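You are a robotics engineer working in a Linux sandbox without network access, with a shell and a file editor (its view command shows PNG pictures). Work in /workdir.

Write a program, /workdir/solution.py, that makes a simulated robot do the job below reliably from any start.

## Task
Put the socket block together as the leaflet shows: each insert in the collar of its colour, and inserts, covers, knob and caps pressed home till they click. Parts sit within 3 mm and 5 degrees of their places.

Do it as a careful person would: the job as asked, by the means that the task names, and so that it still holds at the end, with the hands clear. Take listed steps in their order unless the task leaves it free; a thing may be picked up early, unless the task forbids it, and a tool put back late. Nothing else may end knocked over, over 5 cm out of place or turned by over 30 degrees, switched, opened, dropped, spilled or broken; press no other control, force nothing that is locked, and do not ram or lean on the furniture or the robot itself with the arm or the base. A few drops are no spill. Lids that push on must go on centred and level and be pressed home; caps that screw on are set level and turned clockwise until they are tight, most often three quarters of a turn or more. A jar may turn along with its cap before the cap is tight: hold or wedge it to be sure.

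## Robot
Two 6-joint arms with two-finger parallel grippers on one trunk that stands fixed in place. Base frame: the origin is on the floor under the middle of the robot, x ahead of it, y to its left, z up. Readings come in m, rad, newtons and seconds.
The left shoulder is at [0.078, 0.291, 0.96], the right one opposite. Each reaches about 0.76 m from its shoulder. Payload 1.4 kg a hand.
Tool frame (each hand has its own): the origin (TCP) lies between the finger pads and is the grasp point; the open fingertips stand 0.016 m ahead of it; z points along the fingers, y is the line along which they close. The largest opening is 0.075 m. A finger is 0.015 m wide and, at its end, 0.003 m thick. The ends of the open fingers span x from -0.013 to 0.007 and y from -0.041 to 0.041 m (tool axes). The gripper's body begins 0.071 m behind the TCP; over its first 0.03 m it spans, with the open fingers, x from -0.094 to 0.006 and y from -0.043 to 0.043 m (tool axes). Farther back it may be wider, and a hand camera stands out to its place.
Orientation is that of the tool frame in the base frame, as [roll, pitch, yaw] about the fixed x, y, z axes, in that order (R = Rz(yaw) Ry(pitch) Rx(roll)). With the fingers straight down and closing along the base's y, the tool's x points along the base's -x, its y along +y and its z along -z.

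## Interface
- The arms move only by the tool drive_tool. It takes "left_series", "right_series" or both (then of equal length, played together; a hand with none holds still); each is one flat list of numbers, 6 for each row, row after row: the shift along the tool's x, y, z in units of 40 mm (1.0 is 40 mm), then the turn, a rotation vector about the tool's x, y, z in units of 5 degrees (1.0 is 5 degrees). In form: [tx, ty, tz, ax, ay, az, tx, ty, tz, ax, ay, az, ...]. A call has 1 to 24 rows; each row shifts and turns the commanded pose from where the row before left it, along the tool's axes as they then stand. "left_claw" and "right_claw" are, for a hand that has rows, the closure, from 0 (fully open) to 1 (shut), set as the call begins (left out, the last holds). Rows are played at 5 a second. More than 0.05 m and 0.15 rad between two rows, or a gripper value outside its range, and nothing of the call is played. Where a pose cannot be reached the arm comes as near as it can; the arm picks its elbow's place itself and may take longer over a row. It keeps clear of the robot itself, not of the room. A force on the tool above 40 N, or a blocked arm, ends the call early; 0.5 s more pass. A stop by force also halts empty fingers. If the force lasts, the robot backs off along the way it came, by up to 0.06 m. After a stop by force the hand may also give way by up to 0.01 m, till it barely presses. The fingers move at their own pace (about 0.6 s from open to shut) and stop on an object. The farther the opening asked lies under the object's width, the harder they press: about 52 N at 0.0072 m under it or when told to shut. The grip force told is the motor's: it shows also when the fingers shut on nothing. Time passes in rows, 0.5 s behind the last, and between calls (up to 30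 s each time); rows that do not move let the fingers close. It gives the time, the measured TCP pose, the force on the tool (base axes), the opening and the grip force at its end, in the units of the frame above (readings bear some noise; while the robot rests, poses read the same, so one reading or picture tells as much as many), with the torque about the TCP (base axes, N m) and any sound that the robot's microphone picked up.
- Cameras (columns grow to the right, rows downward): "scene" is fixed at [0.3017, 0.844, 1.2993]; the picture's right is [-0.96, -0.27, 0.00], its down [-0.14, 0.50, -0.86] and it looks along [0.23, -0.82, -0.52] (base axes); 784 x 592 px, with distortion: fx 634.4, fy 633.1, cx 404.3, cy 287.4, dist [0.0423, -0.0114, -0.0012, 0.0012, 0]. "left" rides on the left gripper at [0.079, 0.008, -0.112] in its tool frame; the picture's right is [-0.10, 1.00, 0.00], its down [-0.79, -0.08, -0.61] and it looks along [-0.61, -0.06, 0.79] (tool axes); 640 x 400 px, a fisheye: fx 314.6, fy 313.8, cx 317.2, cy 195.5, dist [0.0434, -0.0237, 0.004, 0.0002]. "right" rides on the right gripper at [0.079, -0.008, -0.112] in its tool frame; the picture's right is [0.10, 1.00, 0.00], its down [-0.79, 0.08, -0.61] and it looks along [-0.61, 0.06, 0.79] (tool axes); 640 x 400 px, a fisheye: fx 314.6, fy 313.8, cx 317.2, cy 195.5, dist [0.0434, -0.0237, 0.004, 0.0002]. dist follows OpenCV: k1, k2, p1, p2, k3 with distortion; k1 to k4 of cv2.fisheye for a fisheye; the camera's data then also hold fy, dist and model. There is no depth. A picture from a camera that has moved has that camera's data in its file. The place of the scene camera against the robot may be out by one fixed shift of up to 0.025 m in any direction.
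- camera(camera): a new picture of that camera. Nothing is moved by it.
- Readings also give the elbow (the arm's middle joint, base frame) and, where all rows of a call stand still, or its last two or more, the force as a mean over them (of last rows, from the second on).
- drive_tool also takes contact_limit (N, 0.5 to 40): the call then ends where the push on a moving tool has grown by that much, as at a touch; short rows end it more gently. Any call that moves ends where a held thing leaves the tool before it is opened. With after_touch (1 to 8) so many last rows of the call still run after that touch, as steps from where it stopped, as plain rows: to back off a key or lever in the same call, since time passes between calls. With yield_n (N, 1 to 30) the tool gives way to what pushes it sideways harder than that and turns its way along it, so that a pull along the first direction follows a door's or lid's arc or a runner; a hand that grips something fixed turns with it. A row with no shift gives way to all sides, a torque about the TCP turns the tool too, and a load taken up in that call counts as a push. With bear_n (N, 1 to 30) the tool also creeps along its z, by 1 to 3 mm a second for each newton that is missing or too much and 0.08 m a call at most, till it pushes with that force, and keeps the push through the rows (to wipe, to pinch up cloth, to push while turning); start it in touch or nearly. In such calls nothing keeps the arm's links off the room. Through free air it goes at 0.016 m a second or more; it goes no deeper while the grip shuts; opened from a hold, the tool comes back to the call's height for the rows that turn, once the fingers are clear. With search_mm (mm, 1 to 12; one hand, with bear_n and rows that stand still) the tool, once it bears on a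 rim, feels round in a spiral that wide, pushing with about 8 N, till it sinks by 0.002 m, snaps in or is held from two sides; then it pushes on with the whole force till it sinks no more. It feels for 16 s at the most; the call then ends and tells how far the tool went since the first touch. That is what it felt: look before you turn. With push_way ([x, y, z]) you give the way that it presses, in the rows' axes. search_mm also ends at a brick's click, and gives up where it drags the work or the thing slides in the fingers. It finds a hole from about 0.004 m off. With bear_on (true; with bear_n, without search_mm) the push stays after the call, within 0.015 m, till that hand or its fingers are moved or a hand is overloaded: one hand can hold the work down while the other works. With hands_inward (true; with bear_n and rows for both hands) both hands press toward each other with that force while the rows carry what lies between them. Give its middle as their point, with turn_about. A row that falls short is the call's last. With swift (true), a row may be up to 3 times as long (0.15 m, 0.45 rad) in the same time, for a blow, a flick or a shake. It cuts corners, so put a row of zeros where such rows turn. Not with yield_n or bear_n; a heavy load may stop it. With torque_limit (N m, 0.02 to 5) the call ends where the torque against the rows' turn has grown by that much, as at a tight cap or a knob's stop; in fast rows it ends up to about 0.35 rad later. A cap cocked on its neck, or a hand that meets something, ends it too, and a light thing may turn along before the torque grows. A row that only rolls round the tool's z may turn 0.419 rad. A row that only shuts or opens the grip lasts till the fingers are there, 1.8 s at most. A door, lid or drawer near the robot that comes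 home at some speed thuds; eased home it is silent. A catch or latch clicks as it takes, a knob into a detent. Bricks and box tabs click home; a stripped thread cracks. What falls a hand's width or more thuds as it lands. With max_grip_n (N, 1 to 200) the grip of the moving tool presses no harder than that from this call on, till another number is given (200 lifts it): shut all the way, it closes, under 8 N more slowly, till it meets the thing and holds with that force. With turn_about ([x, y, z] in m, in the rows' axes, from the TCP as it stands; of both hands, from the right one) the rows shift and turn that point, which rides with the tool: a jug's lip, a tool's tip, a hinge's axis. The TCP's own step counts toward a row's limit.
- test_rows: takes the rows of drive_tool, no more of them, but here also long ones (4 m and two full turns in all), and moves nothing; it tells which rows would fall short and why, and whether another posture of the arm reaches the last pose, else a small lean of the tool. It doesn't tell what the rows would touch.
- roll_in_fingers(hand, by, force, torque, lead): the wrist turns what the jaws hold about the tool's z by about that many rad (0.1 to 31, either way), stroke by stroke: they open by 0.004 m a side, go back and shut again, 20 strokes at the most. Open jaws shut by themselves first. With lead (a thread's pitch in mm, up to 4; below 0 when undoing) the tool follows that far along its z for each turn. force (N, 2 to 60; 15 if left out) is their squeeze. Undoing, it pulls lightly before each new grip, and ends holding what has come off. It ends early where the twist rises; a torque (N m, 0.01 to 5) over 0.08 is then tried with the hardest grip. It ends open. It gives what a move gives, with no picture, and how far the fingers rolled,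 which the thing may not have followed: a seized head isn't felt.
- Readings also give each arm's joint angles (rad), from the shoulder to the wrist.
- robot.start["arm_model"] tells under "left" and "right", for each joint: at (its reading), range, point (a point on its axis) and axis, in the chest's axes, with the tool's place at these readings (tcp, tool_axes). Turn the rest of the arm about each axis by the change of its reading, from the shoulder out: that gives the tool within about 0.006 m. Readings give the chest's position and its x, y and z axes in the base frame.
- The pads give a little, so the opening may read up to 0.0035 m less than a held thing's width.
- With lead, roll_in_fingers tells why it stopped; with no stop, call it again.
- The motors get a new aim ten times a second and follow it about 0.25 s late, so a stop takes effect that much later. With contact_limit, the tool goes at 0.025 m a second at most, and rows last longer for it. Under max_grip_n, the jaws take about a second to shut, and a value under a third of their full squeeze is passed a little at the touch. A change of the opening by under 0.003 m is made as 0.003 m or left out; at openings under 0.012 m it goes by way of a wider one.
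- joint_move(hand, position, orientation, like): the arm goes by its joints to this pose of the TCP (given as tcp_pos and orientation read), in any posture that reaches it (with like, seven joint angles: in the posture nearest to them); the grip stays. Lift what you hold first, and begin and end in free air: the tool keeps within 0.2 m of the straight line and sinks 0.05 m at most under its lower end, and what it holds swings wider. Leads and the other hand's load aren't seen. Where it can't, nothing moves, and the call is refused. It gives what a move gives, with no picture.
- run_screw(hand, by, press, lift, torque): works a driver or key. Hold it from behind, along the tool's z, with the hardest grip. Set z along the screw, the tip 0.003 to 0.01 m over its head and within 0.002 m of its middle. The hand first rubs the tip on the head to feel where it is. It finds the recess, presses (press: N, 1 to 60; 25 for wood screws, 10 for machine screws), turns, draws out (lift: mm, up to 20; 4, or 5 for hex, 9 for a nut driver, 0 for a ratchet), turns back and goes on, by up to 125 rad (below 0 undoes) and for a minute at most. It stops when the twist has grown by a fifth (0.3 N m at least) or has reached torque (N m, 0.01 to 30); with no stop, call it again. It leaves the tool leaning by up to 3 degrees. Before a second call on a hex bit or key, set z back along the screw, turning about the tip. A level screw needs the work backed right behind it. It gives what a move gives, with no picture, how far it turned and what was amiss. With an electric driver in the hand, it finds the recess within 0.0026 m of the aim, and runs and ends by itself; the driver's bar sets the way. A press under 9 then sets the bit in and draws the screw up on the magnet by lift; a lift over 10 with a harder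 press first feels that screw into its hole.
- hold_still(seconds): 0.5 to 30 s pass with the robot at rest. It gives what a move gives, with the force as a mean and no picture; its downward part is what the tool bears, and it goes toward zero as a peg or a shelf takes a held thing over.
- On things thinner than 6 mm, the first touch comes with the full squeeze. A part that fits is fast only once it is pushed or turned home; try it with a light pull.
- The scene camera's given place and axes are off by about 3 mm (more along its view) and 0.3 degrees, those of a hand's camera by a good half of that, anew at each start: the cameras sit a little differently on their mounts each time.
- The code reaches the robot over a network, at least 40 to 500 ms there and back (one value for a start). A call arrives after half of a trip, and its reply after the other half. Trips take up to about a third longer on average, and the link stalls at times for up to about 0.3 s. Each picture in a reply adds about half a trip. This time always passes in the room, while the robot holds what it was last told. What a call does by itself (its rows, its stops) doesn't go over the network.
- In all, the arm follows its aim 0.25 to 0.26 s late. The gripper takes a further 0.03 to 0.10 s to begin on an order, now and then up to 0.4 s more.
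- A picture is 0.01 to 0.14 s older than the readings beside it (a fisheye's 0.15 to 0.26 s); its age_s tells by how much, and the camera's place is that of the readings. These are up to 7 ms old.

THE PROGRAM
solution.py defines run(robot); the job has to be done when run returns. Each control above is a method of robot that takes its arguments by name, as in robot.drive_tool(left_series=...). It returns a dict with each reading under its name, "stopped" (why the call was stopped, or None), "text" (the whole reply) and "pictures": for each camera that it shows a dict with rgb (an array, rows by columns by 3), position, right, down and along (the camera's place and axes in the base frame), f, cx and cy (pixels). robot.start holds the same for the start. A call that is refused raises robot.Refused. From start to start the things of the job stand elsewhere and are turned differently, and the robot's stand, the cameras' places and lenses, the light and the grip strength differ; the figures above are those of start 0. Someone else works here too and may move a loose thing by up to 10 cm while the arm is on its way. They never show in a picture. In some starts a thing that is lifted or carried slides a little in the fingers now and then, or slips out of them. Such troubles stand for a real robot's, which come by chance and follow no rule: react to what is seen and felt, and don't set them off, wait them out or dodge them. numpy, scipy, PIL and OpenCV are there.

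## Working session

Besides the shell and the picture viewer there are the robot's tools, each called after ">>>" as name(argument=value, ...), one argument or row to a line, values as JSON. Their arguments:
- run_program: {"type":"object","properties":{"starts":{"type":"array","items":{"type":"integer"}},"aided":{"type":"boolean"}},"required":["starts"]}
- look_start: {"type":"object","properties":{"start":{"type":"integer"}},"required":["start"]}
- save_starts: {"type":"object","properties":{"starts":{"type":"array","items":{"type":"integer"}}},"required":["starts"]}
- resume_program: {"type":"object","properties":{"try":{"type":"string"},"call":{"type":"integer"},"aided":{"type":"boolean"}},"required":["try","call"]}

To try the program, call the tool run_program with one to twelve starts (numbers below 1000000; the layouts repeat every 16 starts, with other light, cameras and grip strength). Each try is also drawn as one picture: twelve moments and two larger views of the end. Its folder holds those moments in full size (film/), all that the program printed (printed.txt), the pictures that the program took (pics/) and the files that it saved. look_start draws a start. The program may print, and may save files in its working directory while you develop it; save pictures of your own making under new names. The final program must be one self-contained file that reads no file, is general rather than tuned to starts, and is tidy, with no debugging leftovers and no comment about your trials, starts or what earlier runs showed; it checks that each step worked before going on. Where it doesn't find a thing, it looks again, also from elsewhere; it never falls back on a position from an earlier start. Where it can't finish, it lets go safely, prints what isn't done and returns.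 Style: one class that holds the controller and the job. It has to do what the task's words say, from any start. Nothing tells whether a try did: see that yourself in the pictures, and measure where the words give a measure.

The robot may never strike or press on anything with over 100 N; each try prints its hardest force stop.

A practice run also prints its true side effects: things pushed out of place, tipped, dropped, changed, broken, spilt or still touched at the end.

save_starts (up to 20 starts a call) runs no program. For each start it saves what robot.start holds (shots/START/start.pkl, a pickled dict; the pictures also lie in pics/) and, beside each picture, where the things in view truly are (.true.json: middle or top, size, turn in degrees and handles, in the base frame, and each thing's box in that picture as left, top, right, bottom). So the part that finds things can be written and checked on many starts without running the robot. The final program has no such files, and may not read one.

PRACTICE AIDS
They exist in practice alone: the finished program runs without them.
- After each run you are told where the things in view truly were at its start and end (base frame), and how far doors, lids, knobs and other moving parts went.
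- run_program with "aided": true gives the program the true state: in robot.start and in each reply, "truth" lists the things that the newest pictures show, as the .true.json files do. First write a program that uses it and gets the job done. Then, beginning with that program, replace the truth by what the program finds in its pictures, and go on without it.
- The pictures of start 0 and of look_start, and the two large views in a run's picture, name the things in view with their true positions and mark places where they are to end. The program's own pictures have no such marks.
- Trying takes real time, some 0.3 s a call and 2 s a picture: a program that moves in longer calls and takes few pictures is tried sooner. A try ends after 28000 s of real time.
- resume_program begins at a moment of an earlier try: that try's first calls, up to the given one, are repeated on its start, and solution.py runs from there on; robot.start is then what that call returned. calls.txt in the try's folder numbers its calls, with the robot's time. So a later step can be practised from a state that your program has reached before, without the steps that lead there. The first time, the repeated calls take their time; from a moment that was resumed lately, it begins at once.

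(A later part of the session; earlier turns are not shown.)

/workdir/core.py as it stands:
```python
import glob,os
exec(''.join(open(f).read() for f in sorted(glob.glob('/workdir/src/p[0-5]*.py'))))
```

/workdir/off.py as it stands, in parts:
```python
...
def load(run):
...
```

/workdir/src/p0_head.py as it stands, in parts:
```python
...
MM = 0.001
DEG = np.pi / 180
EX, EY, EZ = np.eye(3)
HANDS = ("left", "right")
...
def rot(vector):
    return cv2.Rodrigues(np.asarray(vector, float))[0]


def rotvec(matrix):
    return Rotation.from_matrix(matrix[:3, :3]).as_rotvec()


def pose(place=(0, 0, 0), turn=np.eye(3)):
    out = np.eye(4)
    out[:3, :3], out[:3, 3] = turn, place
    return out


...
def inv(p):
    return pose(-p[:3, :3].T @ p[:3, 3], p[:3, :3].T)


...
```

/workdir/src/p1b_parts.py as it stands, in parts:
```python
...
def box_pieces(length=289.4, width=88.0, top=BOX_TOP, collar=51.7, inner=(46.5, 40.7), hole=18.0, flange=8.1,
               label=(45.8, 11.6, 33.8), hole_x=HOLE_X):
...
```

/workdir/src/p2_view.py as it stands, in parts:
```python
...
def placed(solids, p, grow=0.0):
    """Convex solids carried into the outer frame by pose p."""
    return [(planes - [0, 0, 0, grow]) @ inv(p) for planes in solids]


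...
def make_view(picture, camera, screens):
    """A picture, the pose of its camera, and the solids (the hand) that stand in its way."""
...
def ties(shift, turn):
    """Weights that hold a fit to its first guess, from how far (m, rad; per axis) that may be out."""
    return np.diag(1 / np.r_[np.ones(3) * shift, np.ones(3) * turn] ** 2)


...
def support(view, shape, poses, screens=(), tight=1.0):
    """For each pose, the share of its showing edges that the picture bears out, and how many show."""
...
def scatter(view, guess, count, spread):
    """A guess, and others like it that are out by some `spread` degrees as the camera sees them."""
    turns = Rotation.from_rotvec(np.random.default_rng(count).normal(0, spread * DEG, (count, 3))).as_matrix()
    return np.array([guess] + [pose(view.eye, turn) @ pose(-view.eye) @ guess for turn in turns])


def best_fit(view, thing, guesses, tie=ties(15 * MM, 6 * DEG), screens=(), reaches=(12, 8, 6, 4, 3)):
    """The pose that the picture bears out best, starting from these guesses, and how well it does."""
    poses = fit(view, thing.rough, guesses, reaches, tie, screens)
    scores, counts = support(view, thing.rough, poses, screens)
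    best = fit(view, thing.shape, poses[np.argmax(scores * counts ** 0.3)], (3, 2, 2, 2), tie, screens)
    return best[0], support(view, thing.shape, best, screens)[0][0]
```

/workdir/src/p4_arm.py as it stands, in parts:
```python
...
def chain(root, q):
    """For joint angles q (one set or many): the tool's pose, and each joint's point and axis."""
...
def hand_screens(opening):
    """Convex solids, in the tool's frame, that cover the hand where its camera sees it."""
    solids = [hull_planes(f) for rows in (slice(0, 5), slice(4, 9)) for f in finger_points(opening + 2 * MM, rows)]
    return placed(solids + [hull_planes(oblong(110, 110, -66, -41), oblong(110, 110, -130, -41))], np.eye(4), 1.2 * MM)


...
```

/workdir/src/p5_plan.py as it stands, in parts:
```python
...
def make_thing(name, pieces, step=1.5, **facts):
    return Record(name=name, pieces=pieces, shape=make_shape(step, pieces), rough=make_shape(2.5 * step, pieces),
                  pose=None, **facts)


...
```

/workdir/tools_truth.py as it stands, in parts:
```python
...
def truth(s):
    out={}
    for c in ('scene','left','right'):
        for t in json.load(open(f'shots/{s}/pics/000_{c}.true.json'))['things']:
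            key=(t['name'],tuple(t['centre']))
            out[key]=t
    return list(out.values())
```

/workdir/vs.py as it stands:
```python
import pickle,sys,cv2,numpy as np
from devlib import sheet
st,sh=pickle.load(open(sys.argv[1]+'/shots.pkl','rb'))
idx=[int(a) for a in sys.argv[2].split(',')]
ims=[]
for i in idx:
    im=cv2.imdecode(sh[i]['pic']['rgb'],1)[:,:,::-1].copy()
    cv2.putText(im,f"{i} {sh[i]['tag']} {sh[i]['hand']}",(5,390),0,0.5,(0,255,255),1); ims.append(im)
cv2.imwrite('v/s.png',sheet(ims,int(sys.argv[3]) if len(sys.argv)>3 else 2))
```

>>> run_program(
  starts=[24,25,26,27,28,29,30,31],
  aided=true,
)

```text
start 24: the program ran to its end; ended at 108 s after 54 calls; force stops 0; side effects: none; picture: runs/024_start24/film.png
truly, at the start (base frame, m): wall box middle [0.572, -0.034, 0.777], turned -86.0 degrees; cover frame middle [0.496, 0.184, 0.765], turned 4.0 degrees; switch insert middle [0.462, 0.096, 0.773], turned -63.0 degrees; socket insert middle [0.582, -0.286, 0.768], turned 94.0 degrees; timer insert middle [0.426, -0.165, 0.773], turned -54.0 degrees; switch cover middle [0.445, -0.035, 0.76], turned 16.0 degrees; socket cover middle [0.394, 0.06, 0.762], turned -86.0 degrees; timer cover middle [0.421, -0.315, 0.758], turned -159.0 degrees; timer knob middle [0.368, -0.041, 0.76], turned 139.0 degrees; blanking cap middle [0.632, -0.229, 0.763], turned 89.0 degrees; blanking cap middle [0.522, -0.324, 0.751], turned 39.0 degrees; brown parts board middle [0.497, -0.024, 0.751], turned -86.0 degrees
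truly, at the end (base frame, m): wall box middle [0.572, -0.034, 0.777], turned -86.0 degrees; cover frame middle [0.496, 0.184, 0.765], turned 4.0 degrees; switch insert middle [0.462, 0.096, 0.773], turned -63.0 degrees; socket insert middle [0.582, -0.286, 0.768], turned 94.0 degrees; timer insert middle [0.426, -0.165, 0.773], turned -54.0 degrees; switch cover middle [0.445, -0.035, 0.76], turned 16.0 degrees; socket cover middle [0.394, 0.06, 0.762], turned -86.0 degrees; timer cover middle [0.421, -0.315, 0.758], turned -159.0 degrees; timer knob middle [0.368, -0.041, 0.76], turned 139.0 degrees; blanking cap middle [0.632, -0.229, 0.763], turned 89.0 degrees; blanking cap middle [0.522, -0.324, 0.751], turned 39.0 degrees; brown parts board middle [0.497, -0.024, 0.751], turned -86.0 degrees; socket block leaflet middle [0.842, -0.032, 0.873], turned -82.0 degrees; tart middle [0.616, 0.383, 0.754], turned 147.0 degrees; tart middle [0.7, 0.382, 0.754], turned -99.0 degrees; baking tray middle [0.7, 0.424, 0.744], turned 90.0 degrees
truly, parts that move: pizza box left front ear turns from 90 (shut) to 0 (open) degrees: -0 at the start, -0 to -0 on the way, -0 at the end

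start 25: the program ran to its end; ended at 85 s after 58 calls; force stops 0; side effects: none; picture: runs/024_start25/film.png
truly, at the start (base frame, m): wall box middle [0.587, 0.112, 0.777], turned -91.0 degrees; cover frame middle [0.53, 0.336, 0.765], turned -1.0 degrees; switch insert middle [0.374, 0.025, 0.773], turned 114.0 degrees; socket insert middle [0.457, 0.09, 0.773], turned 121.0 degrees; timer insert middle [0.395, -0.227, 0.761], turned 12.0 degrees; switch cover middle [0.385, 0.119, 0.76], turned -97.0 degrees; socket cover middle [0.426, 0.245, 0.762], turned -118.0 degrees; timer cover middle [0.545, -0.232, 0.752], turned 156.0 degrees; timer knob middle [0.374, -0.068, 0.76], turned 17.0 degrees; blanking cap middle [0.616, -0.141, 0.751], turned -40.0 degrees; blanking cap middle [0.453, -0.237, 0.751], turned -78.0 degrees; brown parts board middle [0.513, 0.129, 0.751], turned -91.0 degrees
truly, at the end (base frame, m): wall box middle [0.587, 0.112, 0.777], turned -91.0 degrees; cover frame middle [0.53, 0.336, 0.765], turned -1.0 degrees; switch insert middle [0.374, 0.025, 0.773], turned 114.0 degrees; socket insert middle [0.457, 0.09, 0.773], turned 121.0 degrees; timer insert middle [0.395, -0.227, 0.761], turned 12.0 degrees; switch cover middle [0.385, 0.119, 0.76], turned -97.0 degrees; socket cover middle [0.426, 0.245, 0.762], turned -118.0 degrees; timer cover middle [0.545, -0.232, 0.752], turned 156.0 degrees; timer knob middle [0.374, -0.068, 0.76], turned 17.0 degrees; blanking cap middle [0.616, -0.141, 0.751], turned -40.0 degrees; blanking cap middle [0.453, -0.237, 0.751], turned -78.0 degrees; brown parts board middle [0.513, 0.129, 0.751], turned -91.0 degrees; tart middle [0.616, 0.483, 0.754], turned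 147.0 degrees; tart middle [0.7, 0.482, 0.754], turned -99.0 degrees; baking tray middle [0.7, 0.524, 0.744], turned 90.0 degrees; tart middle [0.784, 0.483, 0.754], turned 15.0 degrees

start 26: the program ran to its end; ended at 101 s after 57 calls; force stops 0; side effects: none; picture: runs/024_start26/film.png
truly, at the start (base frame, m): wall box middle [0.571, 0.039, 0.777], turned -83.0 degrees; cover frame middle [0.482, 0.253, 0.765], turned 7.0 degrees; switch insert middle [0.391, -0.095, 0.773], turned 177.0 degrees; socket insert middle [0.496, -0.084, 0.773], turned 4.0 degrees; timer insert middle [0.481, 0.043, 0.773], turned -83.0 degrees; switch cover middle [0.398, 0.032, 0.76], turned -83.0 degrees; socket cover middle [0.387, 0.122, 0.762], turned -83.0 degrees; timer cover middle [0.391, -0.171, 0.764], turned -41.0 degrees; timer knob middle [0.492, -0.308, 0.748], turned 18.0 degrees; blanking cap middle [0.644, -0.172, 0.763], turned 28.0 degrees; blanking cap middle [0.391, -0.026, 0.763], turned 82.0 degrees; brown parts board middle [0.496, 0.045, 0.751], turned -83.0 degrees
truly, at the end (base frame, m): wall box middle [0.571, 0.039, 0.777], turned -83.0 degrees; cover frame middle [0.482, 0.253, 0.765], turned 7.0 degrees; switch insert middle [0.391, -0.095, 0.773], turned 177.0 degrees; socket insert middle [0.496, -0.084, 0.773], turned 4.0 degrees; timer insert middle [0.481, 0.043, 0.773], turned -83.0 degrees; switch cover middle [0.398, 0.032, 0.76], turned -83.0 degrees; socket cover middle [0.387, 0.122, 0.762], turned -83.0 degrees; timer cover middle [0.391, -0.171, 0.764], turned -41.0 degrees; timer knob middle [0.492, -0.308, 0.748], turned 18.0 degrees; blanking cap middle [0.644, -0.172, 0.763], turned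 28.0 degrees; blanking cap middle [0.391, -0.026, 0.763], turned 82.0 degrees; brown parts board middle [0.496, 0.045, 0.751], turned -83.0 degrees; tart middle [0.616, 0.433, 0.754], turned 147.0 degrees; socket block leaflet middle [0.838, 0.069, 0.873], turned -105.0 degrees; tart middle [0.7, 0.433, 0.754], turned -99.0 degrees; baking tray middle [0.7, 0.474, 0.744], turned 90.0 degrees
truly, parts that move: pizza box left front ear turns from 90 (shut) to 0 (open) degrees: -0 at the start, -0 to -0 on the way, -0 at the end

start 27: the program ran to its end; ended at 124 s after 59 calls; force stops 0; side effects: none; picture: runs/024_start27/film.png
truly, at the start (base frame, m): wall box middle [0.608, -0.078, 0.775], turned -87.0 degrees; cover frame middle [0.481, 0.23, 0.765], turned 0.0 degrees; switch insert middle [0.454, 0.107, 0.773], turned -90.0 degrees; socket insert middle [0.535, 0.13, 0.773], turned -37.0 degrees; timer insert middle [0.477, -0.129, 0.773], turned 30.0 degrees; switch cover middle [0.317, 0.03, 0.757], turned 99.0 degrees; socket cover middle [0.369, 0.138, 0.762], turned 170.0 degrees; timer cover middle [0.438, 0.013, 0.764], turned 89.0 degrees; timer knob middle [0.379, -0.283, 0.748], turned 26.0 degrees; blanking cap middle [0.478, -0.286, 0.751], turned 2.0 degrees; blanking cap middle [0.54, -0.286, 0.751], turned -96.0 degrees; tart middle [0.566, 0.433, 0.754], turned 147.0 degrees; tart middle [0.566, 0.516, 0.754], turned 90.0 degrees; pizza box left front ear middle [0.531, 0.664, 0.741], turned to -0.0 degrees (shut 90.0, open 0.0); tart middle [0.65, 0.433, 0.754], turned -99.0 degrees; tart middle [0.65, 0.516, 0.754], turned -156.0 degrees
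truly, at the end (base frame, m): wall box middle [0.608, -0.078, 0.775], turned -87.0 degrees; cover frame middle [0.481, 0.23, 0.765], turned 0.0 degrees; switch insert middle [0.454, 0.107, 0.773], turned -90.0 degrees; socket insert middle [0.535, 0.13, 0.773], turned -37.0 degrees; timer insert middle [0.477, -0.129, 0.773], turned 30.0 degrees; switch cover middle [0.317, 0.03, 0.757], turned 99.0 degrees; socket cover middle [0.369, 0.138, 0.762], turned 170.0 degrees; timer cover middle [0.438, 0.013, 0.764], turned 89.0 degrees; timer knob middle [0.379, -0.283, 0.748], turned 26.0 degrees; blanking cap middle [0.478, -0.286, 0.751], turned 2.0 degrees; blanking cap middle [0.54, -0.286, 0.751], turned -96.0 degrees; brown parts board middle [0.47, 0.022, 0.751], turned -90.0 degrees; socket block leaflet middle [0.804, -0.02, 0.873], turned -93.0 degrees; white parts board middle [0.715, 0.01, 0.524], turned -90.0 degrees; crumb strainer middle [0.64, -0.205, 0.568], turned 0.0 degrees; tart middle [0.566, 0.433, 0.754], turned 147.0 degrees
truly, parts that move: pizza box left front ear turns from 90 (shut) to 0 (open) degrees: -0 at the start, -0 to -0 on the way, -0 at the end

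start 28: the program ran to its end; ended at 99 s after 57 calls; force stops 0; side effects: none; picture: runs/024_start28/film.png
truly, at the start (base frame, m): wall box middle [0.477, -0.039, 0.777], turned -90.0 degrees; cover frame middle [0.415, 0.184, 0.765], turned 0.0 degrees; switch insert middle [0.389, 0.049, 0.773], turned -90.0 degrees; socket insert middle [0.378, -0.329, 0.761], turned -56.0 degrees; timer insert middle [0.369, -0.026, 0.773], turned -21.0 degrees; switch cover middle [0.281, -0.022, 0.76], turned 26.0 degrees; socket cover middle [0.251, 0.065, 0.759], turned 104.0 degrees; timer cover middle [0.512, -0.287, 0.761], turned -71.0 degrees; timer knob middle [0.284, -0.262, 0.76], turned -142.0 degrees; blanking cap middle [0.335, -0.211, 0.763], turned -72.0 degrees; blanking cap middle [0.272, -0.215, 0.763], turned -105.0 degrees; brown parts board middle [0.403, -0.024, 0.751], turned -90.0 degrees
truly, at the end (base frame, m): wall box middle [0.477, -0.039, 0.777], turned -90.0 degrees; cover frame middle [0.415, 0.184, 0.765], turned 0.0 degrees; switch insert middle [0.389, 0.049, 0.773], turned -90.0 degrees; socket insert middle [0.378, -0.329, 0.761], turned -56.0 degrees; timer insert middle [0.369, -0.026, 0.773], turned -21.0 degrees; switch cover middle [0.281, -0.022, 0.76], turned 26.0 degrees; socket cover middle [0.251, 0.065, 0.759], turned 104.0 degrees; timer cover middle [0.512, -0.287, 0.761], turned -71.0 degrees; timer knob middle [0.284, -0.262, 0.76], turned -142.0 degrees; blanking cap middle [0.335, -0.211, 0.763], turned -72.0 degrees; blanking cap middle [0.272, -0.215, 0.763], turned -105.0 degrees; brown parts board middle [0.403, -0.024, 0.751], turned -90.0 degrees; tart middle [0.516, 0.383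, 0.754], turned 147.0 degrees; tart middle [0.6, 0.382, 0.754], turned -99.0 degrees; socket block leaflet middle [0.764, -0.085, 0.873], turned -107.0 degrees; tart middle [0.684, 0.383, 0.754], turned 15.0 degrees
truly, parts that move: pizza box left front ear turns from 90 (shut) to 0 (open) degrees: -0 at the start, -0 to -0 on the way, -0 at the end

start 29: the program ran to its end; ended at 90 s after 57 calls; force stops 0; side effects: none; picture: runs/024_start29/film.png
truly, at the start (base frame, m): wall box middle [0.527, -0.027, 0.777], turned -91.0 degrees; cover frame middle [0.468, 0.197, 0.765], turned -1.0 degrees; switch insert middle [0.439, 0.075, 0.773], turned -91.0 degrees; socket insert middle [0.428, -0.043, 0.773], turned -114.0 degrees; timer insert middle [0.296, -0.106, 0.769], turned 2.0 degrees; switch cover middle [0.324, -0.017, 0.76], turned -95.0 degrees; socket cover middle [0.356, 0.081, 0.762], turned -91.0 degrees; timer cover middle [0.547, -0.249, 0.764], turned -67.0 degrees; timer knob middle [0.321, -0.204, 0.76], turned -171.0 degrees; blanking cap middle [0.332, -0.3, 0.752], turned 96.0 degrees; blanking cap middle [0.417, -0.343, 0.751], turned 38.0 degrees; brown parts board middle [0.453, -0.01, 0.751], turned -91.0 degrees
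truly, at the end (base frame, m): wall box middle [0.527, -0.027, 0.777], turned -91.0 degrees; cover frame middle [0.468, 0.197, 0.765], turned -1.0 degrees; switch insert middle [0.439, 0.075, 0.773], turned -91.0 degrees; socket insert middle [0.428, -0.043, 0.773], turned -114.0 degrees; timer insert middle [0.296, -0.106, 0.769], turned 2.0 degrees; switch cover middle [0.324, -0.017, 0.76], turned -95.0 degrees; socket cover middle [0.356, 0.081, 0.762], turned -91.0 degrees; timer cover middle [0.547, -0.249, 0.764], turned -67.0 degrees; timer knob middle [0.321, -0.204, 0.76], turned -171.0 degrees; blanking cap middle [0.332, -0.3, 0.752], turned 96.0 degrees; blanking cap middle [0.417, -0.343, 0.751], turned 38.0 degrees; brown parts board middle [0.453, -0.01, 0.751], turned -91.0 degrees; socket block leaflet middle [0.767, -0.06, 0.873], turned -92.0 degrees; tart middle [0.516, 0.383, 0.754], turned 147.0 degrees; tart middle [0.6, 0.382, 0.754], turned -99.0 degrees; tart middle [0.684, 0.383, 0.754], turned 15.0 degrees
truly, parts that move: pizza box left front ear turns from 90 (shut) to 0 (open) degrees: -0 at the start, -0 to -0 on the way, -0 at the end

start 30: the program ran to its end; ended at 80 s after 56 calls; force stops 0; side effects: none; picture: runs/024_start30/film.png
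truly, at the start (base frame, m): wall box middle [0.566, 0.128, 0.777], turned -97.0 degrees; cover frame middle [0.532, 0.357, 0.765], turned -7.0 degrees; switch insert middle [0.49, 0.239, 0.773], turned -97.0 degrees; socket insert middle [0.598, -0.08, 0.773], turned 40.0 degrees; timer insert middle [0.369, 0.07, 0.773], turned -151.0 degrees; switch cover middle [0.357, 0.173, 0.76], turned -177.0 degrees; socket cover middle [0.378, 0.271, 0.762], turned -89.0 degrees; timer cover middle [0.446, -0.003, 0.764], turned -30.0 degrees; timer knob middle [0.393, -0.072, 0.76], turned 45.0 degrees; blanking cap middle [0.46, -0.111, 0.751], turned -67.0 degrees; blanking cap middle [0.45, 0.127, 0.763], turned 152.0 degrees; brown parts board middle [0.494, 0.153, 0.751], turned -97.0 degrees; tart middle [0.566, 0.483, 0.754], turned 147.0 degrees
truly, at the end (base frame, m): wall box middle [0.566, 0.128, 0.777], turned -97.0 degrees; cover frame middle [0.532, 0.357, 0.765], turned -7.0 degrees; switch insert middle [0.49, 0.239, 0.773], turned -97.0 degrees; socket insert middle [0.598, -0.08, 0.773], turned 40.0 degrees; timer insert middle [0.369, 0.07, 0.773], turned -151.0 degrees; switch cover middle [0.357, 0.173, 0.76], turned -177.0 degrees; socket cover middle [0.378, 0.271, 0.762], turned -89.0 degrees; timer cover middle [0.446, -0.003, 0.764], turned -30.0 degrees; timer knob middle [0.393, -0.072, 0.76], turned 45.0 degrees; blanking cap middle [0.46, -0.111, 0.751], turned -67.0 degrees; blanking cap middle [0.45, 0.127, 0.763], turned 152.0 degrees; brown parts board middle [0.494, 0.153, 0.751], turned -97.0 degrees; tart middle [0.566, 0.483, 0.754], turned 147.0 degrees; tart middle [0.65, 0.482, 0.754], turned -99.0 degrees; tart middle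 [0.734, 0.483, 0.754], turned 15.0 degrees; baking tray middle [0.65, 0.524, 0.744], turned 90.0 degrees
truly, parts that move: pizza box left front ear turns from 90 (shut) to 0 (open) degrees: -0 at the start, -0 to -0 on the way, -0 at the end

start 31: the program ran to its end; ended at 84 s after 55 calls; force stops 0; side effects: none; picture: runs/024_start31/film.png
truly, at the start (base frame, m): wall box middle [0.584, 0.095, 0.777], turned -90.0 degrees; cover frame middle [0.522, 0.318, 0.765], turned 0.0 degrees; switch insert middle [0.483, -0.058, 0.773], turned 14.0 degrees; socket insert middle [0.447, -0.173, 0.761], turned -37.0 degrees; timer insert middle [0.495, 0.11, 0.773], turned -90.0 degrees; switch cover middle [0.361, 0.165, 0.758], turned 165.0 degrees; socket cover middle [0.507, 0.412, 0.75], turned -17.0 degrees; timer cover middle [0.446, 0.021, 0.764], turned -20.0 degrees; timer knob middle [0.319, -0.138, 0.748], turned -68.0 degrees; blanking cap middle [0.425, -0.043, 0.763], turned 0.0 degrees; blanking cap middle [0.686, -0.135, 0.751], turned 17.0 degrees; brown parts board middle [0.51, 0.11, 0.751], turned -90.0 degrees
truly, at the end (base frame, m): wall box middle [0.584, 0.095, 0.777], turned -90.0 degrees; cover frame middle [0.522, 0.318, 0.765], turned 0.0 degrees; switch insert middle [0.483, -0.058, 0.773], turned 14.0 degrees; socket insert middle [0.447, -0.173, 0.761], turned -37.0 degrees; timer insert middle [0.495, 0.11, 0.773], turned -90.0 degrees; switch cover middle [0.361, 0.165, 0.758], turned 165.0 degrees; socket cover middle [0.507, 0.412, 0.75], turned -17.0 degrees; timer cover middle [0.446, 0.021, 0.764], turned -20.0 degrees; timer knob middle [0.319, -0.138, 0.748], turned -68.0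 degrees; blanking cap middle [0.425, -0.043, 0.763], turned 0.0 degrees; blanking cap middle [0.686, -0.135, 0.751], turned 17.0 degrees; brown parts board middle [0.51, 0.11, 0.751], turned -90.0 degrees; tart middle [0.616, 0.533, 0.754], turned 147.0 degrees; tart middle [0.7, 0.532, 0.754], turned -99.0 degrees; socket block leaflet middle [0.852, -0.012, 0.873], turned -70.0 degrees; tart middle [0.784, 0.533, 0.754], turned 15.0 degrees
```

```bash
cd /workdir; ls runs | tail -17 | tr '\n' ' '; python3 vs.py runs/023_start20 0,1,2,3,4,5,6,7,8,9,10,11 3
```

```text
022_start14 023_start16 023_start17 023_start18 023_start19 023_start20 023_start21 023_start22 023_start23 024_start24 024_start25 024_start26 024_start27 024_start28 024_start29 024_start30 024_start31 
```

View /workdir/v/s.png

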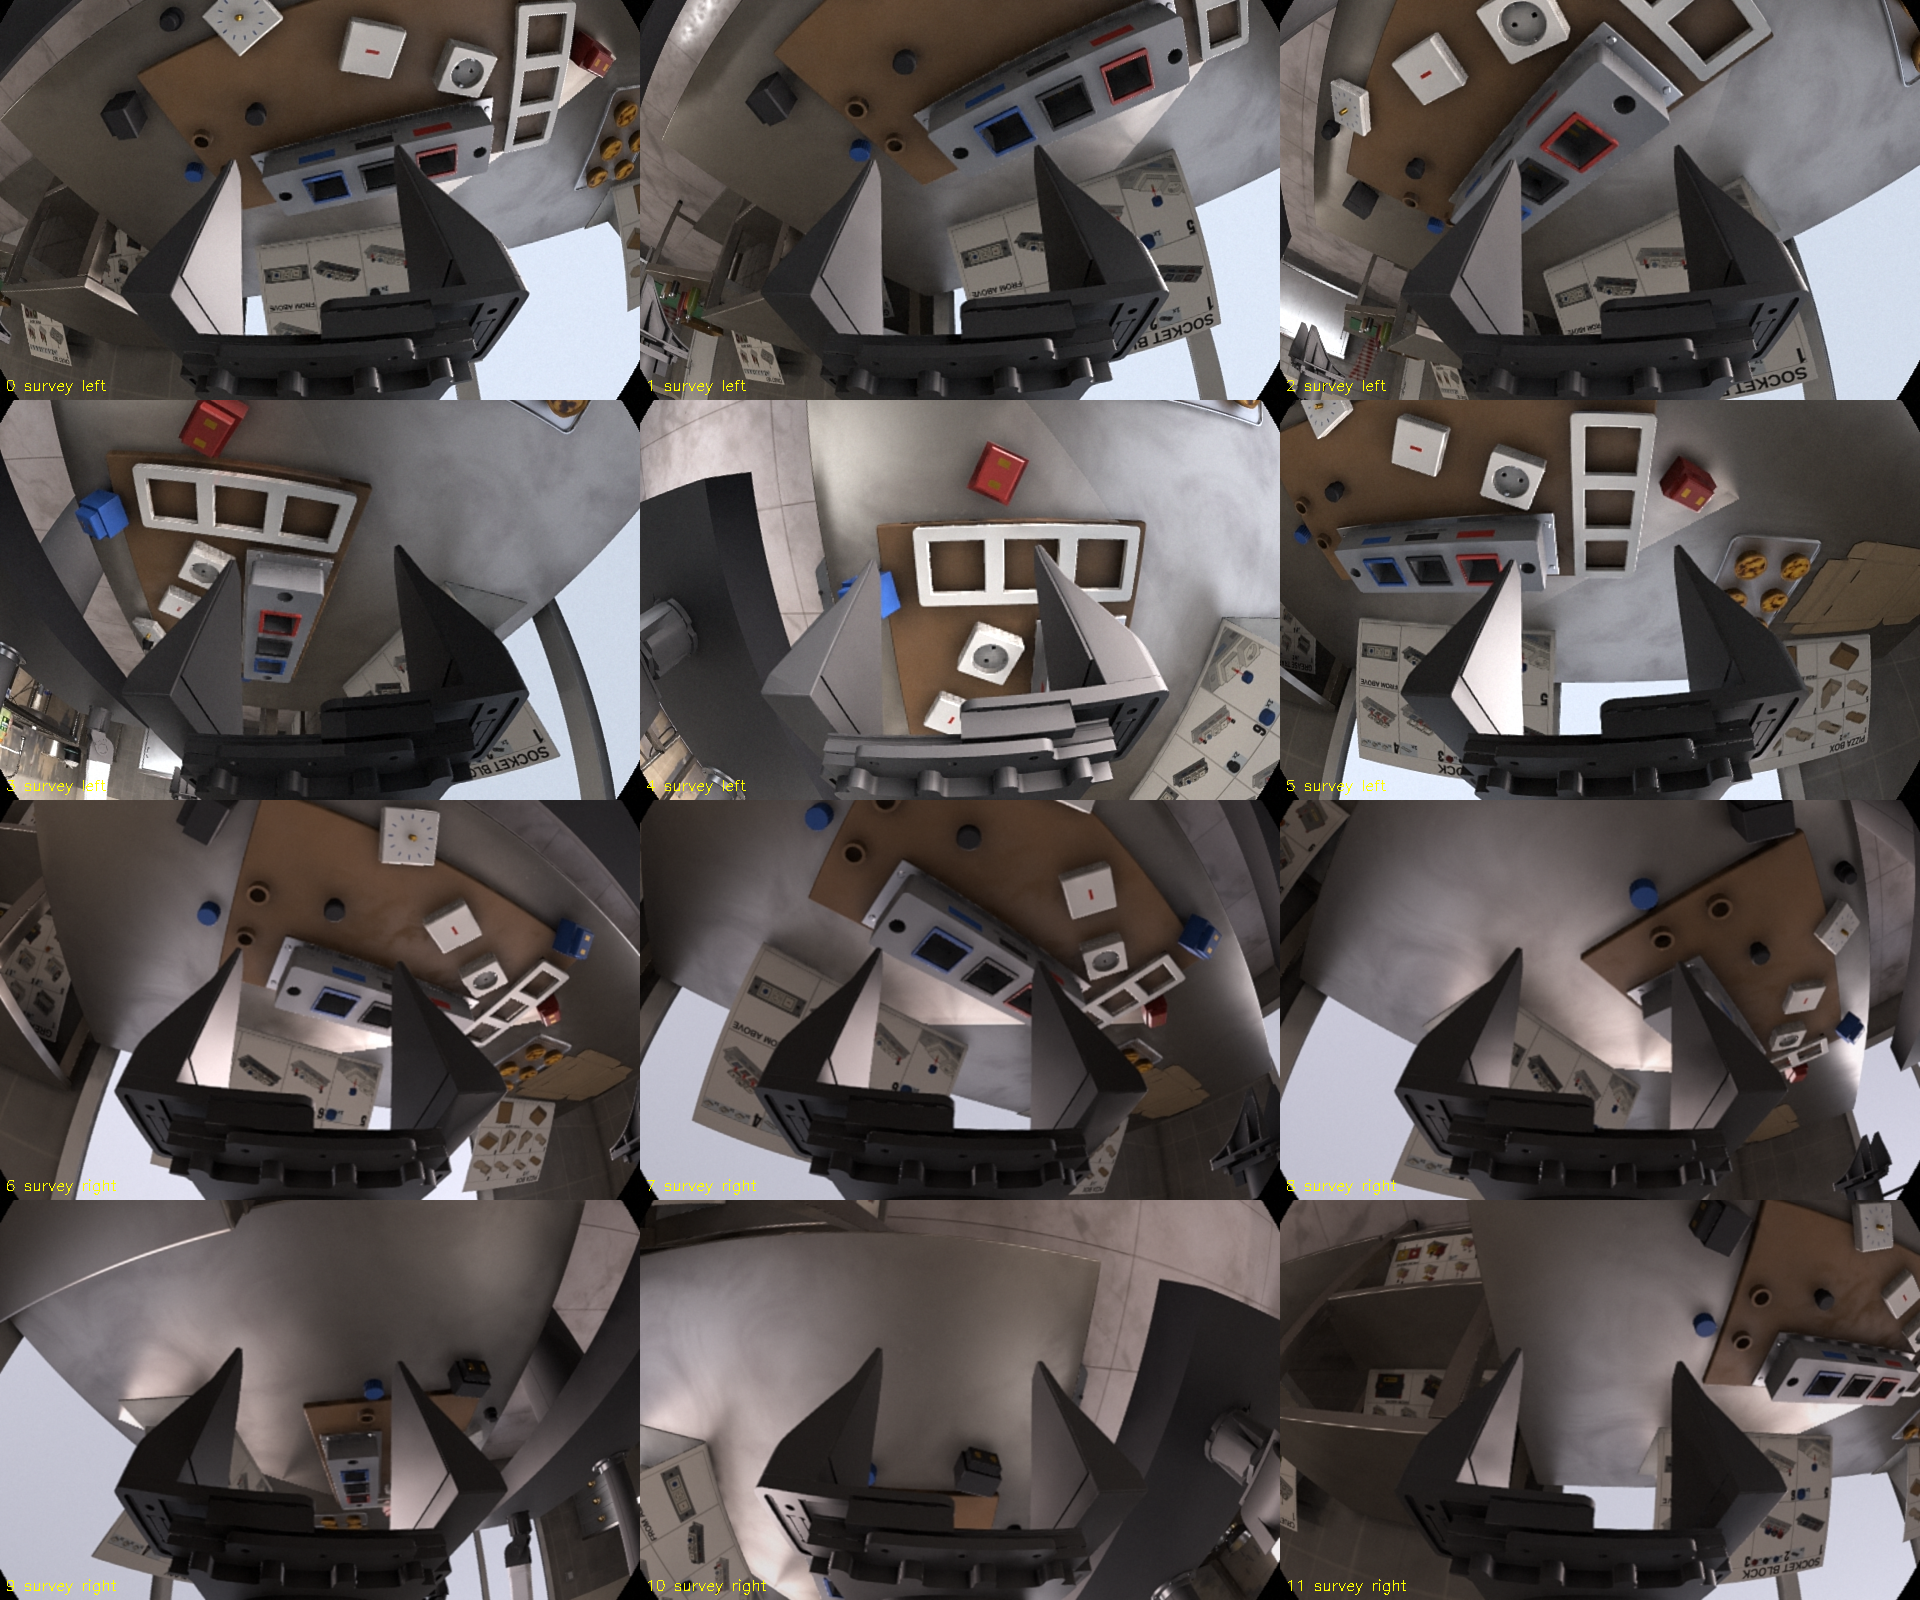

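```bash
cd /workdir && cat > sv.py <<'E'
"""Offline access to the survey runs."""
from off import *
def survey_run(n):
    run=glob.glob(f'/workdir/runs/02[34]_start{n}')[0]; st,S=load(run); mounts,first=pickle.load(open(run+'/mounts.pkl','rb'))
    arms={h:Record(name=h,root=[s for s in S if s.hand==h][0].root,mount=m,offset=np.zeros(6),side=sd) for h,m,sd in zip(HANDS,mounts,(1,-1))}
    from tools_truth import truth
    return arms,S,truth(n%16)
def tpose(t,h): return pose(np.array(t['centre'])-[0,0,h/2],rot(EZ*t['yaw']*DEG))
E
cat > t10.py <<'E'
from sv import *
# colour statistics, using a plain fit from the truth
BOX=make_thing('box',box_pieces(),3)
from scipy.optimize import least_squares
for n in map(int,sys.argv[1:]):
    arms,S,T=survey_run(n); tb=[t for t in T if t['name']=='wall box'][0]
    g=pose(tb['centre'],rot(EZ*tb['yaw']*DEG)@rot(-EX*tb.get('tilt',0)*DEG))@pose((0,0,-.0255))
    def V(s):
        a=arms[s.hand]; T=chain(a.root,s.q+a.offset)[0]; return make_view(s.pic,T@a.mount,placed(hand_screens(s.opening),T)),T
    t0=time.time()
    for spread in (2.5,0.7):
        obs=[]
        for s in S:
            if s.tag not in('survey','box'): continue
            v,Tl=V(s); p,sc=best_fit(v,BOX,scatter(v,g,24 if spread>1 else 6,spread)); c=support(v,BOX.shape,p)[1][0]
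            if sc>.45 and c>100: obs.append((s,inv(Tl)@p,sc,c))
        def res(x,w=1):
            B=pose(x[12:15],rot(x[15:18])@g[:3,:3]); r=[]
            for s,m,sc,c in obs:
                if w and s.tag!='survey': continue
                p=chain(s.root,s.q+(x[:6] if s.hand=='left' else x[6:12]))[0]@m
                r+=[np.r_[(p[:3,3]-B[:3,3])/(2*MM),rotvec(p@inv(B))/(0.5*DEG)]]
            return np.r_[np.ravel(r),x[:12]/(1.5*DEG),(x[14]-.7515)/(1*MM),B[2,:2]/(.3*DEG)] if w else np.array(r)
        x=least_squares(res,np.r_[np.zeros(12),g[:3,3],0,0,0],loss='cauchy' if 0 else 'soft_l1').x
        arms['left'].offset,arms['right'].offset=x[:6],x[6:12]
    R=res(x,0)*[2,2,2,.5,.5,.5]; sv=np.array([o[0].tag=='survey' for o in obs])
    print(n,'n',[sum(o[0].hand==h and o[0].tag=='survey' for o in obs) for h in HANDS],np.degrees(x[:12]).round(1),'box',(1000*(x[12:15]-g[:3,3])).round(1),np.degrees(x[15:]).round(1),'res',np.median(abs(R[sv]),0).round(1),'close',abs(R[~sv]).max(0).round(1),round(time.time()-t0))
    pickle.dump(({h:a.offset for h,a in arms.items()},pose(x[12:15],rot(x[15:18])@g[:3,:3])),open(f'v/cal{n}.pkl','wb'))
E
(python3 t10.py 16 17 18 19 20 21 22 23 > v/a.txt & python3 t10.py 24 25 26 27 28 29 30 31 > v/b.txt; wait); cat v/a.txt v/b.txt | sed 's/\[ */[/g; s/  */ /g'
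```

```text
16 n [6, 5] [1.4 -0.4 1. 3.4 0.2 2.6 0.7 0.5 -2.2 1.8 1. 2.1] box [-14. 20.3 -0.4] [0. 0.5 2.8] res [1.1 1.2 1.6 0.2 0.4 0.2] close [6.4 6.4 4.6 0.3 0.3 0.4] 14
24 n [5, 5] [0.3 -0.4 0.1 -0.3 -0.5 0.8 -0.9 0. -0.5 0.8 2.7 -0.1] box [-3. 1.5 -0.1] [0.1 1. -0.3] res [0.8 0.4 0.4 0.1 0.1 0.2] close [5.2 1.4 3.2 0.3 0.2 0.2] 14
25 n [6, 5] [4.5 0.4 0.3 5.5 -0.7 -2. 3.6 1.3 -1.7 -2.8 -0.5 -0.6] box [-10.4 31.5 -0.3] [-0. 0. 3.8] res [0.9 4.9 1.4 0.3 0.2 0.2] close [1. 19.5 1.3 0.5 0.1 0. ] 18
26 n [5, 5] [0.9 -0.4 0.1 0.5 0.3 -4.8 0.8 -0.1 -0.9 -0.8 0.2 1.4] box [-0.1 9.2 -0. ] [0.1 0.8 1.4] res [0.6 1.5 1.1 0.1 0.2 0.2] close [3.2 4. 3.6 0.2 0.1 0.1] 11Traceback (most recent call last):
  File "/workdir/t10.py", line 27, in <module>
    print(n,'n',[sum(o[0].hand==h and o[0].tag=='survey' for o in obs) for h in HANDS],np.degrees(x[:12]).round(1),'box',(1000*(x[12:15]-g[:3,3])).round(1),np.degrees(x[15:]).round(1),'res',np.median(abs(R[sv]),0).round(1),'close',abs(R[~sv]).max(0).round(1),round(time.time()-t0))
                                                                                                                                                                                                                                       ~~~~~~~~~~~~~~~^^^
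    return umr_maximum(a, axis, None, out, keepdims, initial, where)
ValueError: zero-size array to reduction operation maximum which has no identity
Traceback (most recent call last):
  File "/workdir/t10.py", line 27, in <module>
    print(n,'n',[sum(o[0].hand==h and o[0].tag=='survey' for o in obs) for h in HANDS],np.degrees(x[:12]).round(1),'box',(1000*(x[12:15]-g[:3,3])).round(1),np.degrees(x[15:]).round(1),'res',np.median(abs(R[sv]),0).round(1),'close',abs(R[~sv]).max(0).round(1),round(time.time()-t0))
                                                                                                                                                                                                                                       ~~~~~~~~~~~~~~~^^^
ValueError: zero-size array to reduction operation maximum which has no identity
```

```bash
cd /workdir && cat > t10.py <<'E'
from sv import *
BOX=make_thing('box',box_pieces(),3)
for n in map(int,sys.argv[1:]):
    arms,S,T=survey_run(n); tb=[t for t in T if t['name']=='wall box'][0]
    g=pose(tb['centre'],rot(EZ*tb['yaw']*DEG)@rot(-EX*tb.get('tilt',0)*DEG))@pose((0,0,-.0255))
    def V(s):
        a=arms[s.hand]; T=chain(a.root,s.q+a.offset)[0]; return make_view(s.pic,T@a.mount,placed(hand_screens(s.opening),T)),T
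    obs=[]
    for s in S:
        v,Tl=V(s); p,sc=best_fit(v,BOX,scatter(v,g,60,3.0),ties(25*MM,8*DEG)); c=support(v,BOX.shape,p)[1][0]
        obs.append(Record(hand=s.hand,root=s.root,q=s.q,tag=s.tag,m=inv(Tl)@p,sc=sc,c=c,n=s.n))
    pickle.dump((g,obs),open(f'v/obs{n}.pkl','wb'))
E
time (python3 t10.py 16 17 18 19 20 21 22 23 & python3 t10.py 24 25 26 27 28 29 30 31; wait)
cat > t11.py <<'E'
from sv import *
from scipy.optimize import least_squares
for n in map(int,sys.argv[1:]):
    g,obs=pickle.load(open(f'v/obs{n}.pkl','rb'))
    for h in HANDS:
        O=[o for o in obs if o.hand==h and o.sc>.55 and o.c>120]
        def res(x): return np.array([np.r_[((p:=chain(o.root,o.q+x)[0]@o.m)[:3,3]-g[:3,3])/MM,rotvec(p@inv(g))/DEG] for o in O])
        x=least_squares(lambda x:(res(x)/[2,2,2,.5,.5,.7]).ravel(),np.zeros(6),loss='soft_l1').x
        print(n,h,np.degrees(x).round(1))
        for o,r in zip(O,res(x)): print('   ',o.tag[:8],round(o.sc,2),o.c,r.round(1),np.degrees(o.q).round())
E
python3 t11.py 25 16 | sed 's/\[ */[/g; s/  */ /g'
```

```text
25 left [0.6 4.6 -5.2 6.3 -0.9 -2.4]
 survey 0.79 712.0 [-2.2 -4. 0.8 -0.2 -0. 0.1] [-9. 22. 89. 57. -8. 35.]
 survey 0.73 734.5 [-6.4 7.1 -5.1 0.1 -0.3 -0. ] [16. 38. 64. 78. -15. 91.]
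 survey 0.83 182.0 [-1.4 3.4 2.7 1. -0. 0.4] [-5. 9. 110. 62. 14. 85.]
 survey 0.77 463.0 [4.7 -1.1 7.6 -0.5 -0.4 0.3] [-0. -6. 112. 60. 2. -4.]
 box 0.6 679.0 [-6.1 0.4 -6.9 -0.8 0.2 -0.3] [-6. 58. 49. 54. 2. -5.]
25 right [0.4 -1.6 1.8 -3. -0.8 -0.4]
 survey 0.73 643.5 [5. -1.4 -4.4 0.2 0.2 0.4] [48. 7. 98. 62. -8. 31.]
 survey 0.77 716.0 [4.4 -1.4 0.1 0.3 0.5 0.4] [42. 25. 76. 65. -3. 12.]
 survey 0.69 363.5 [0.6 5. -2. 0.3 0.5 0.9] [9. 23. 88. 57. 9. -35.]
 survey 0.77 155.0 [0.3 4. -0.4 -0.4 0.2 0.5] [-16. 38. 63. 78. 15. -91.]
 survey 0.75 805.5 [-1.5 0.5 -7.4 -0.1 0.6 0.3] [-0. -6. 112. 60. -1. 4.]
 timer in 0.82 162.0 [0. 3.2 0. 0.7 -0.5 -0.4] [11. 18. 118. 30. 12. -41.]
 timer kn 0.84 227.5 [-0.4 -1.7 0.6 0. 1.1 0.6] [46. 41. 90. 61. -36. 110.]
 blanking 0.7 568.5 [7.5 0.6 3.4 -0.2 -0.3 -0.1] [15. 59. 57. 31. 4. -7.]
 blanking 0.7 146.0 [0.8 9. -3.4 0.1 3.7 3.6] [9. 32. 102. 30. 5. -19.]
 box 0.84 599.5 [7.6 -0.6 6.4 0.2 0.3 -0.1] [39. 60. 52. 26. -28. 28.]
 box 0.87 636.5 [6.4 0.9 5.7 0.1 0.3 0.2] [32. 60. 47. 40. -19. 27.]
16 left [-0. 2.6 -3.5 4.2 0.1 3.5]
 survey 0.74 551.5 [-4.5 -11.4 5.1 -0.6 0.2 0.1] [-48. 9. 97. 62. 8. -32.]
 survey 0.75 712.5 [-3.9 -8.6 0.3 -0.5 0.1 0.5] [-42. 25. 75. 65. 3. -12.]
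 survey 0.76 700.5 [-0.6 0.9 3.4 -0.1 -0.1 0.2] [-9. 23. 88. 57. -8. 35.]
 survey 0.68 621.0 [-8. 11.6 0.8 0.8 0.4 0.3] [16. 38. 63. 79. -14. 91.]
 survey 0.8 383.0 [-2.2 2.2 3.3 0.9 0.2 0.6] [-5. 9. 111. 62. 15. 85.]
 survey 0.77 487.5 [0.4 3. 8.3 0.2 -0.5 0.5] [-0. -6. 112. 60. 2. -5.]
 cover fr 0.8 642.5 [-6.3 5.4 -3.4 0.3 -0.4 -0. ] [7. 60. 50. 58. -5. 24.]
 switch i 0.75 583.5 [0.8 1.2 0.8 0. -0.8 0. ] [-4. 30. 103. 14. -13. 20.]
 socket i 0.75 603.5 [-1.8 -9. -0.6 -0.3 -0.1 0.1] [-39. 27. 101. 46. 25. -76.]
 switch c 0.86 448.0 [-6.4 -1.4 -4.4 -0.2 0.6 0.3] [-30. 50. 74. 65. 17. 60.]
 socket c 0.85 175.0 [0.3 -0.2 -3.6 0.3 -0.2 0.7] [-13. 31. 103. 48. 5. 55.]
 box 0.87 723.0 [-3.4 -1.7 -2.4 -0.1 -0.3 0. ] [-18. 57. 49. 47. 5. -9.]
 box 0.86 735.5 [-3. 3.3 -2. 0.1 -0.5 0.1] [-4. 59. 47. 51. -1. 3.]
16 right [-0.6 0.1 -0.7 0.5 0.3 3.4]
 survey 0.69 529.5 [5.4 0.8 -2.8 0. 0.2 0.6] [47. 8. 98. 62. -8. 31.]
 survey 0.69 709.0 [1. -1.5 1.5 -0.2 1. 0.4] [42. 25. 76. 65. -3. 12.]
 survey 0.68 252.5 [1.6 3.9 -0.5 0.7 0.8 1.4] [9. 23. 89. 57. 9. -35.]
 survey 0.67 314.5 [3. -8.9 -12.7 -6.2 -0.9 -2.9] [-16. 38. 64. 78. 15. -91.]
 survey 0.64 804.5 [-2.9 0.2 -4.8 -0.2 0.8 0.6] [0. -7. 112. 60. -2. 4.]
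 timer in 0.65 693.0 [-2.2 1.5 0.3 0.1 2.8 -0.1] [28. 15. 126. 7. 16. -25.]
 timer co 0.64 260.0 [-21.8 5. 3.5 -0.3 1.3 5. ] [5. 34. 107. 11. 33. -46.]
 timer kn 0.67 455.5 [6.3 1.8 0.4 -0.1 -0.1 0.8] [19. 50. 79. 9. 12. -13.]
 blanking 0.69 480.5 [1.1 -0.8 2.1 0.6 0.4 1.5] [10. 59. 57. 31. 10. -14.]
 box 0.77 583.0 [5.7 -3.2 3.1 -0.2 0.7 0.3] [36. 58. 52. 34. -28. 35.]
real	7m7.740s
user	14m2.294s
sys	0m4.741s
```

```bash
cd /workdir && cat > t11.py <<'E'
from sv import *
from scipy.optimize import least_squares
D=[]
for n in range(16,32):
    if n in(19,27): continue
    g,obs=pickle.load(open(f'v/obs{n}.pkl','rb'))
    for h in HANDS:
        O=[o for o in obs if o.hand==h and o.sc>.62 and o.c>300]
        if len(O)>=6: D.append((n,h,g,np.array([o.q for o in O]),np.array([o.m for o in O]),O[0].root))
print(len(D),np.mean([len(d[3]) for d in D]))
def grav(root,q):
    T,P,A=chain(root,q); ms=[(1.3,1,(P[:,1]+P[:,2])/2),(1.0,2,(P[:,2]+P[:,3])/2),(.45,3,(P[:,3]+P[:,4])/2),(1.0,5,T[:,:3,3]-.11*T[:,:3,2]-.044*T[:,:3,0])]
    tau=np.zeros(q.shape)
    for m,j,c in ms: tau[:,:j+1]+=np.sum(np.cross(c[:,None]-P[:,:j+1],-9.8*m*EZ)*A[:,:j+1],-1)
    return tau
def model(x,root,q,m,use):
    off,sc,tilt,sh,gr,hm,hs=x[:6],x[6:12],x[12:15],x[15:18],x[18:24],x[24:27],x[27:30]
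    T=chain(np.zeros(3),q+off*DEG+sc*(q-[0,.5,1.5,.8,0,0])*DEG+gr*DEG*grav(root,q)/[9,4,4,1,1,1])[0]
    return pose(root+sh*MM,rot(tilt*DEG))@T@pose(hs*MM,rot(hm*DEG))@m
for name,use in dict(off='o',scale='os',tilt='ot',shift='oh',grav='og',hand='om',tiltshift='oth',handshift='oM',thM='othM',thMg='othMg',all='osthgmM').items():
    sig=np.r_[[3]*6,[1.5*('s' in use)]*6,[1.5*('t' in use)]*3,[6*('h' in use)]*3,[1.5*('g' in use)]*6,[1.5*('m' in use)]*3,[5*('M' in use)]*3]; k=sig>0
    X=[];R=[]
    for n,h,g,q,m,root in D:
        def res(z):
            x=np.zeros(30); x[k]=z; p=model(x,root,q,m,use)
            return np.c_[(p[:,:3,3]-g[:3,3])/MM,Rotation.from_matrix(p[:,:3,:3]@g[:3,:3].T).as_rotvec()/DEG]
        z=least_squares(lambda z:np.r_[(res(z)/[2,2,2,.4,.4,.6]).ravel(),z/sig[k]],np.zeros(k.sum()),loss='soft_l1').x
        X.append(z); R.append(res(z))
    R=np.vstack(R); print(name,'res',(1.48*np.median(abs(R),0)).round(2),'| mean',np.mean(X,0).round(1),'sd',np.std(X,0).round(1))
E
time python3 t11.py | sed 's/\[ */[/g; s/  */ /g'
```

```text
26 9.115384615384615
off res [1.92 2.8 1.81 0.38 0.4 0.34] | mean [0. -0.1 0.3 -0.2 0.1 -0.1] sd [0.6 1.6 2. 2.5 1.1 2.1]
scale res [1.56 1.4 1.07 0.35 0.37 0.43] | mean [-0.1 -0.2 0.5 -0.3 0.1 -0.1 -0.5 0. -0.2 -0.2 0.4 -0.2] sd [0.5 1.8 2.2 2.5 1.1 2.1 0.8 0.8 0.2 0.3 0.6 0.4]
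tilt res [1.87 1.75 1.75 0.18 0.3 0.39] | mean [0. 0.9 0.6 -0.5 0.2 -0.1 -0.1 -1.2 0. ] sd [0.4 2.1 1.9 2.4 1. 2.1 0.3 0.5 0.1]
shift res [1.4 1.8 1.35 0.37 0.44 0.19] | mean [-0.1 -0.2 0.4 -0.1 0.1 -0.2 0.9 -0.2 -0.3] sd [0.5 0.5 0.8 2. 1.1 2.1 10.1 2.9 1.7]
grav res [1.42 2.36 1.17 0.34 0.38 0.35] | mean [0. -0.5 0.3 -0.3 0.1 -0.1 -0. 0.1 0.1 0.2 -1.2 0. ] sd [0.5 2.7 2.1 2.5 1.1 2.1 0. 0.4 0.5 0.4 1.4 0. ]
hand res [1.77 2.47 1.66 0.29 0.31 0.36] | mean [0. 0.1 0.1 0.1 0. 0.5 -0.1 -0.4 -0.6] sd [0.5 1.5 1.8 2.4 1.1 2.2 0.2 0.4 1. ]
tiltshift res [1.12 1.23 0.85 0.16 0.25 0.2 ] | mean [-0.1 1. 0.3 -0.2 0.1 -0.2 -0. -1.3 -0. -0.3 0. -1.4] sd [0.4 0.5 0.7 2. 1.1 2.1 0.3 0.3 0.1 10. 2.7 1.7]
handshift res [1.6 2.35 1.58 0.39 0.39 0.32] | mean [-0.1 0.1 0.2 -0.2 0.1 -0.2 0.2 1.7 -0.5] sd [0.5 0.9 1.5 2.7 1.1 2.1 3.6 2.2 3.9]
thM res [0.99 1.05 0.76 0.17 0.25 0.19] | mean [-0.1 1. 0.3 -0.2 0.1 -0.2 -0. -1.2 -0. 0.1 -0.3 -2.1 0.3 0.9 -1.1] sd [0.4 0.5 0.7 2.1 1. 2.1 0.3 0.3 0.1 9.2 2.6 2.5 1.1 1.4 1.4]
thMg res [0.76 0.97 0.51 0.13 0.19 0.2 ] | mean [-0.1 0.1 0.5 -0.2 0.2 -0.2 -0.1 -1.2 -0. 1.3 -0. -2.6 -0. 0.2 0.1 0.3 0.2 -0. -0. 0.7 -0. ] sd [0.4 0.5 0.6 2.1 1.1 2.2 0.2 0.3 0.1 8.9 2.8 2.3 0. 0.1 0.3 0.4 0.4 0. 1.2 1.3 1.7]
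all res [0.6 0.9 0.5 0.11 0.15 0.19] | mean [-0.1 0.4 0.2 -0.1 0.1 -0.1 -0.2 -0. -0.1 -0.2 -0.3 -0.1 -0.1 -1. -0. 0.9 0.3 -1.6 -0. 0.1 0.2 0.3 0.2 -0. -0.1 -0.2 -0.1 -0. 0.4 0.4] sd [0.4 0.4 0.5 1.9 1.1 1.8 0.2 0.2 0.3 0.4 0.4 0.2 0.2 0.3 0.1 8.4 2.6 1.8 0. 0.2 0.2 0.4 0.2 0. 0.2 0.3 0.4 1.3 1.3 1. ]
real	0m21.276s
user	0m21.424s
sys	0m0.047s
```

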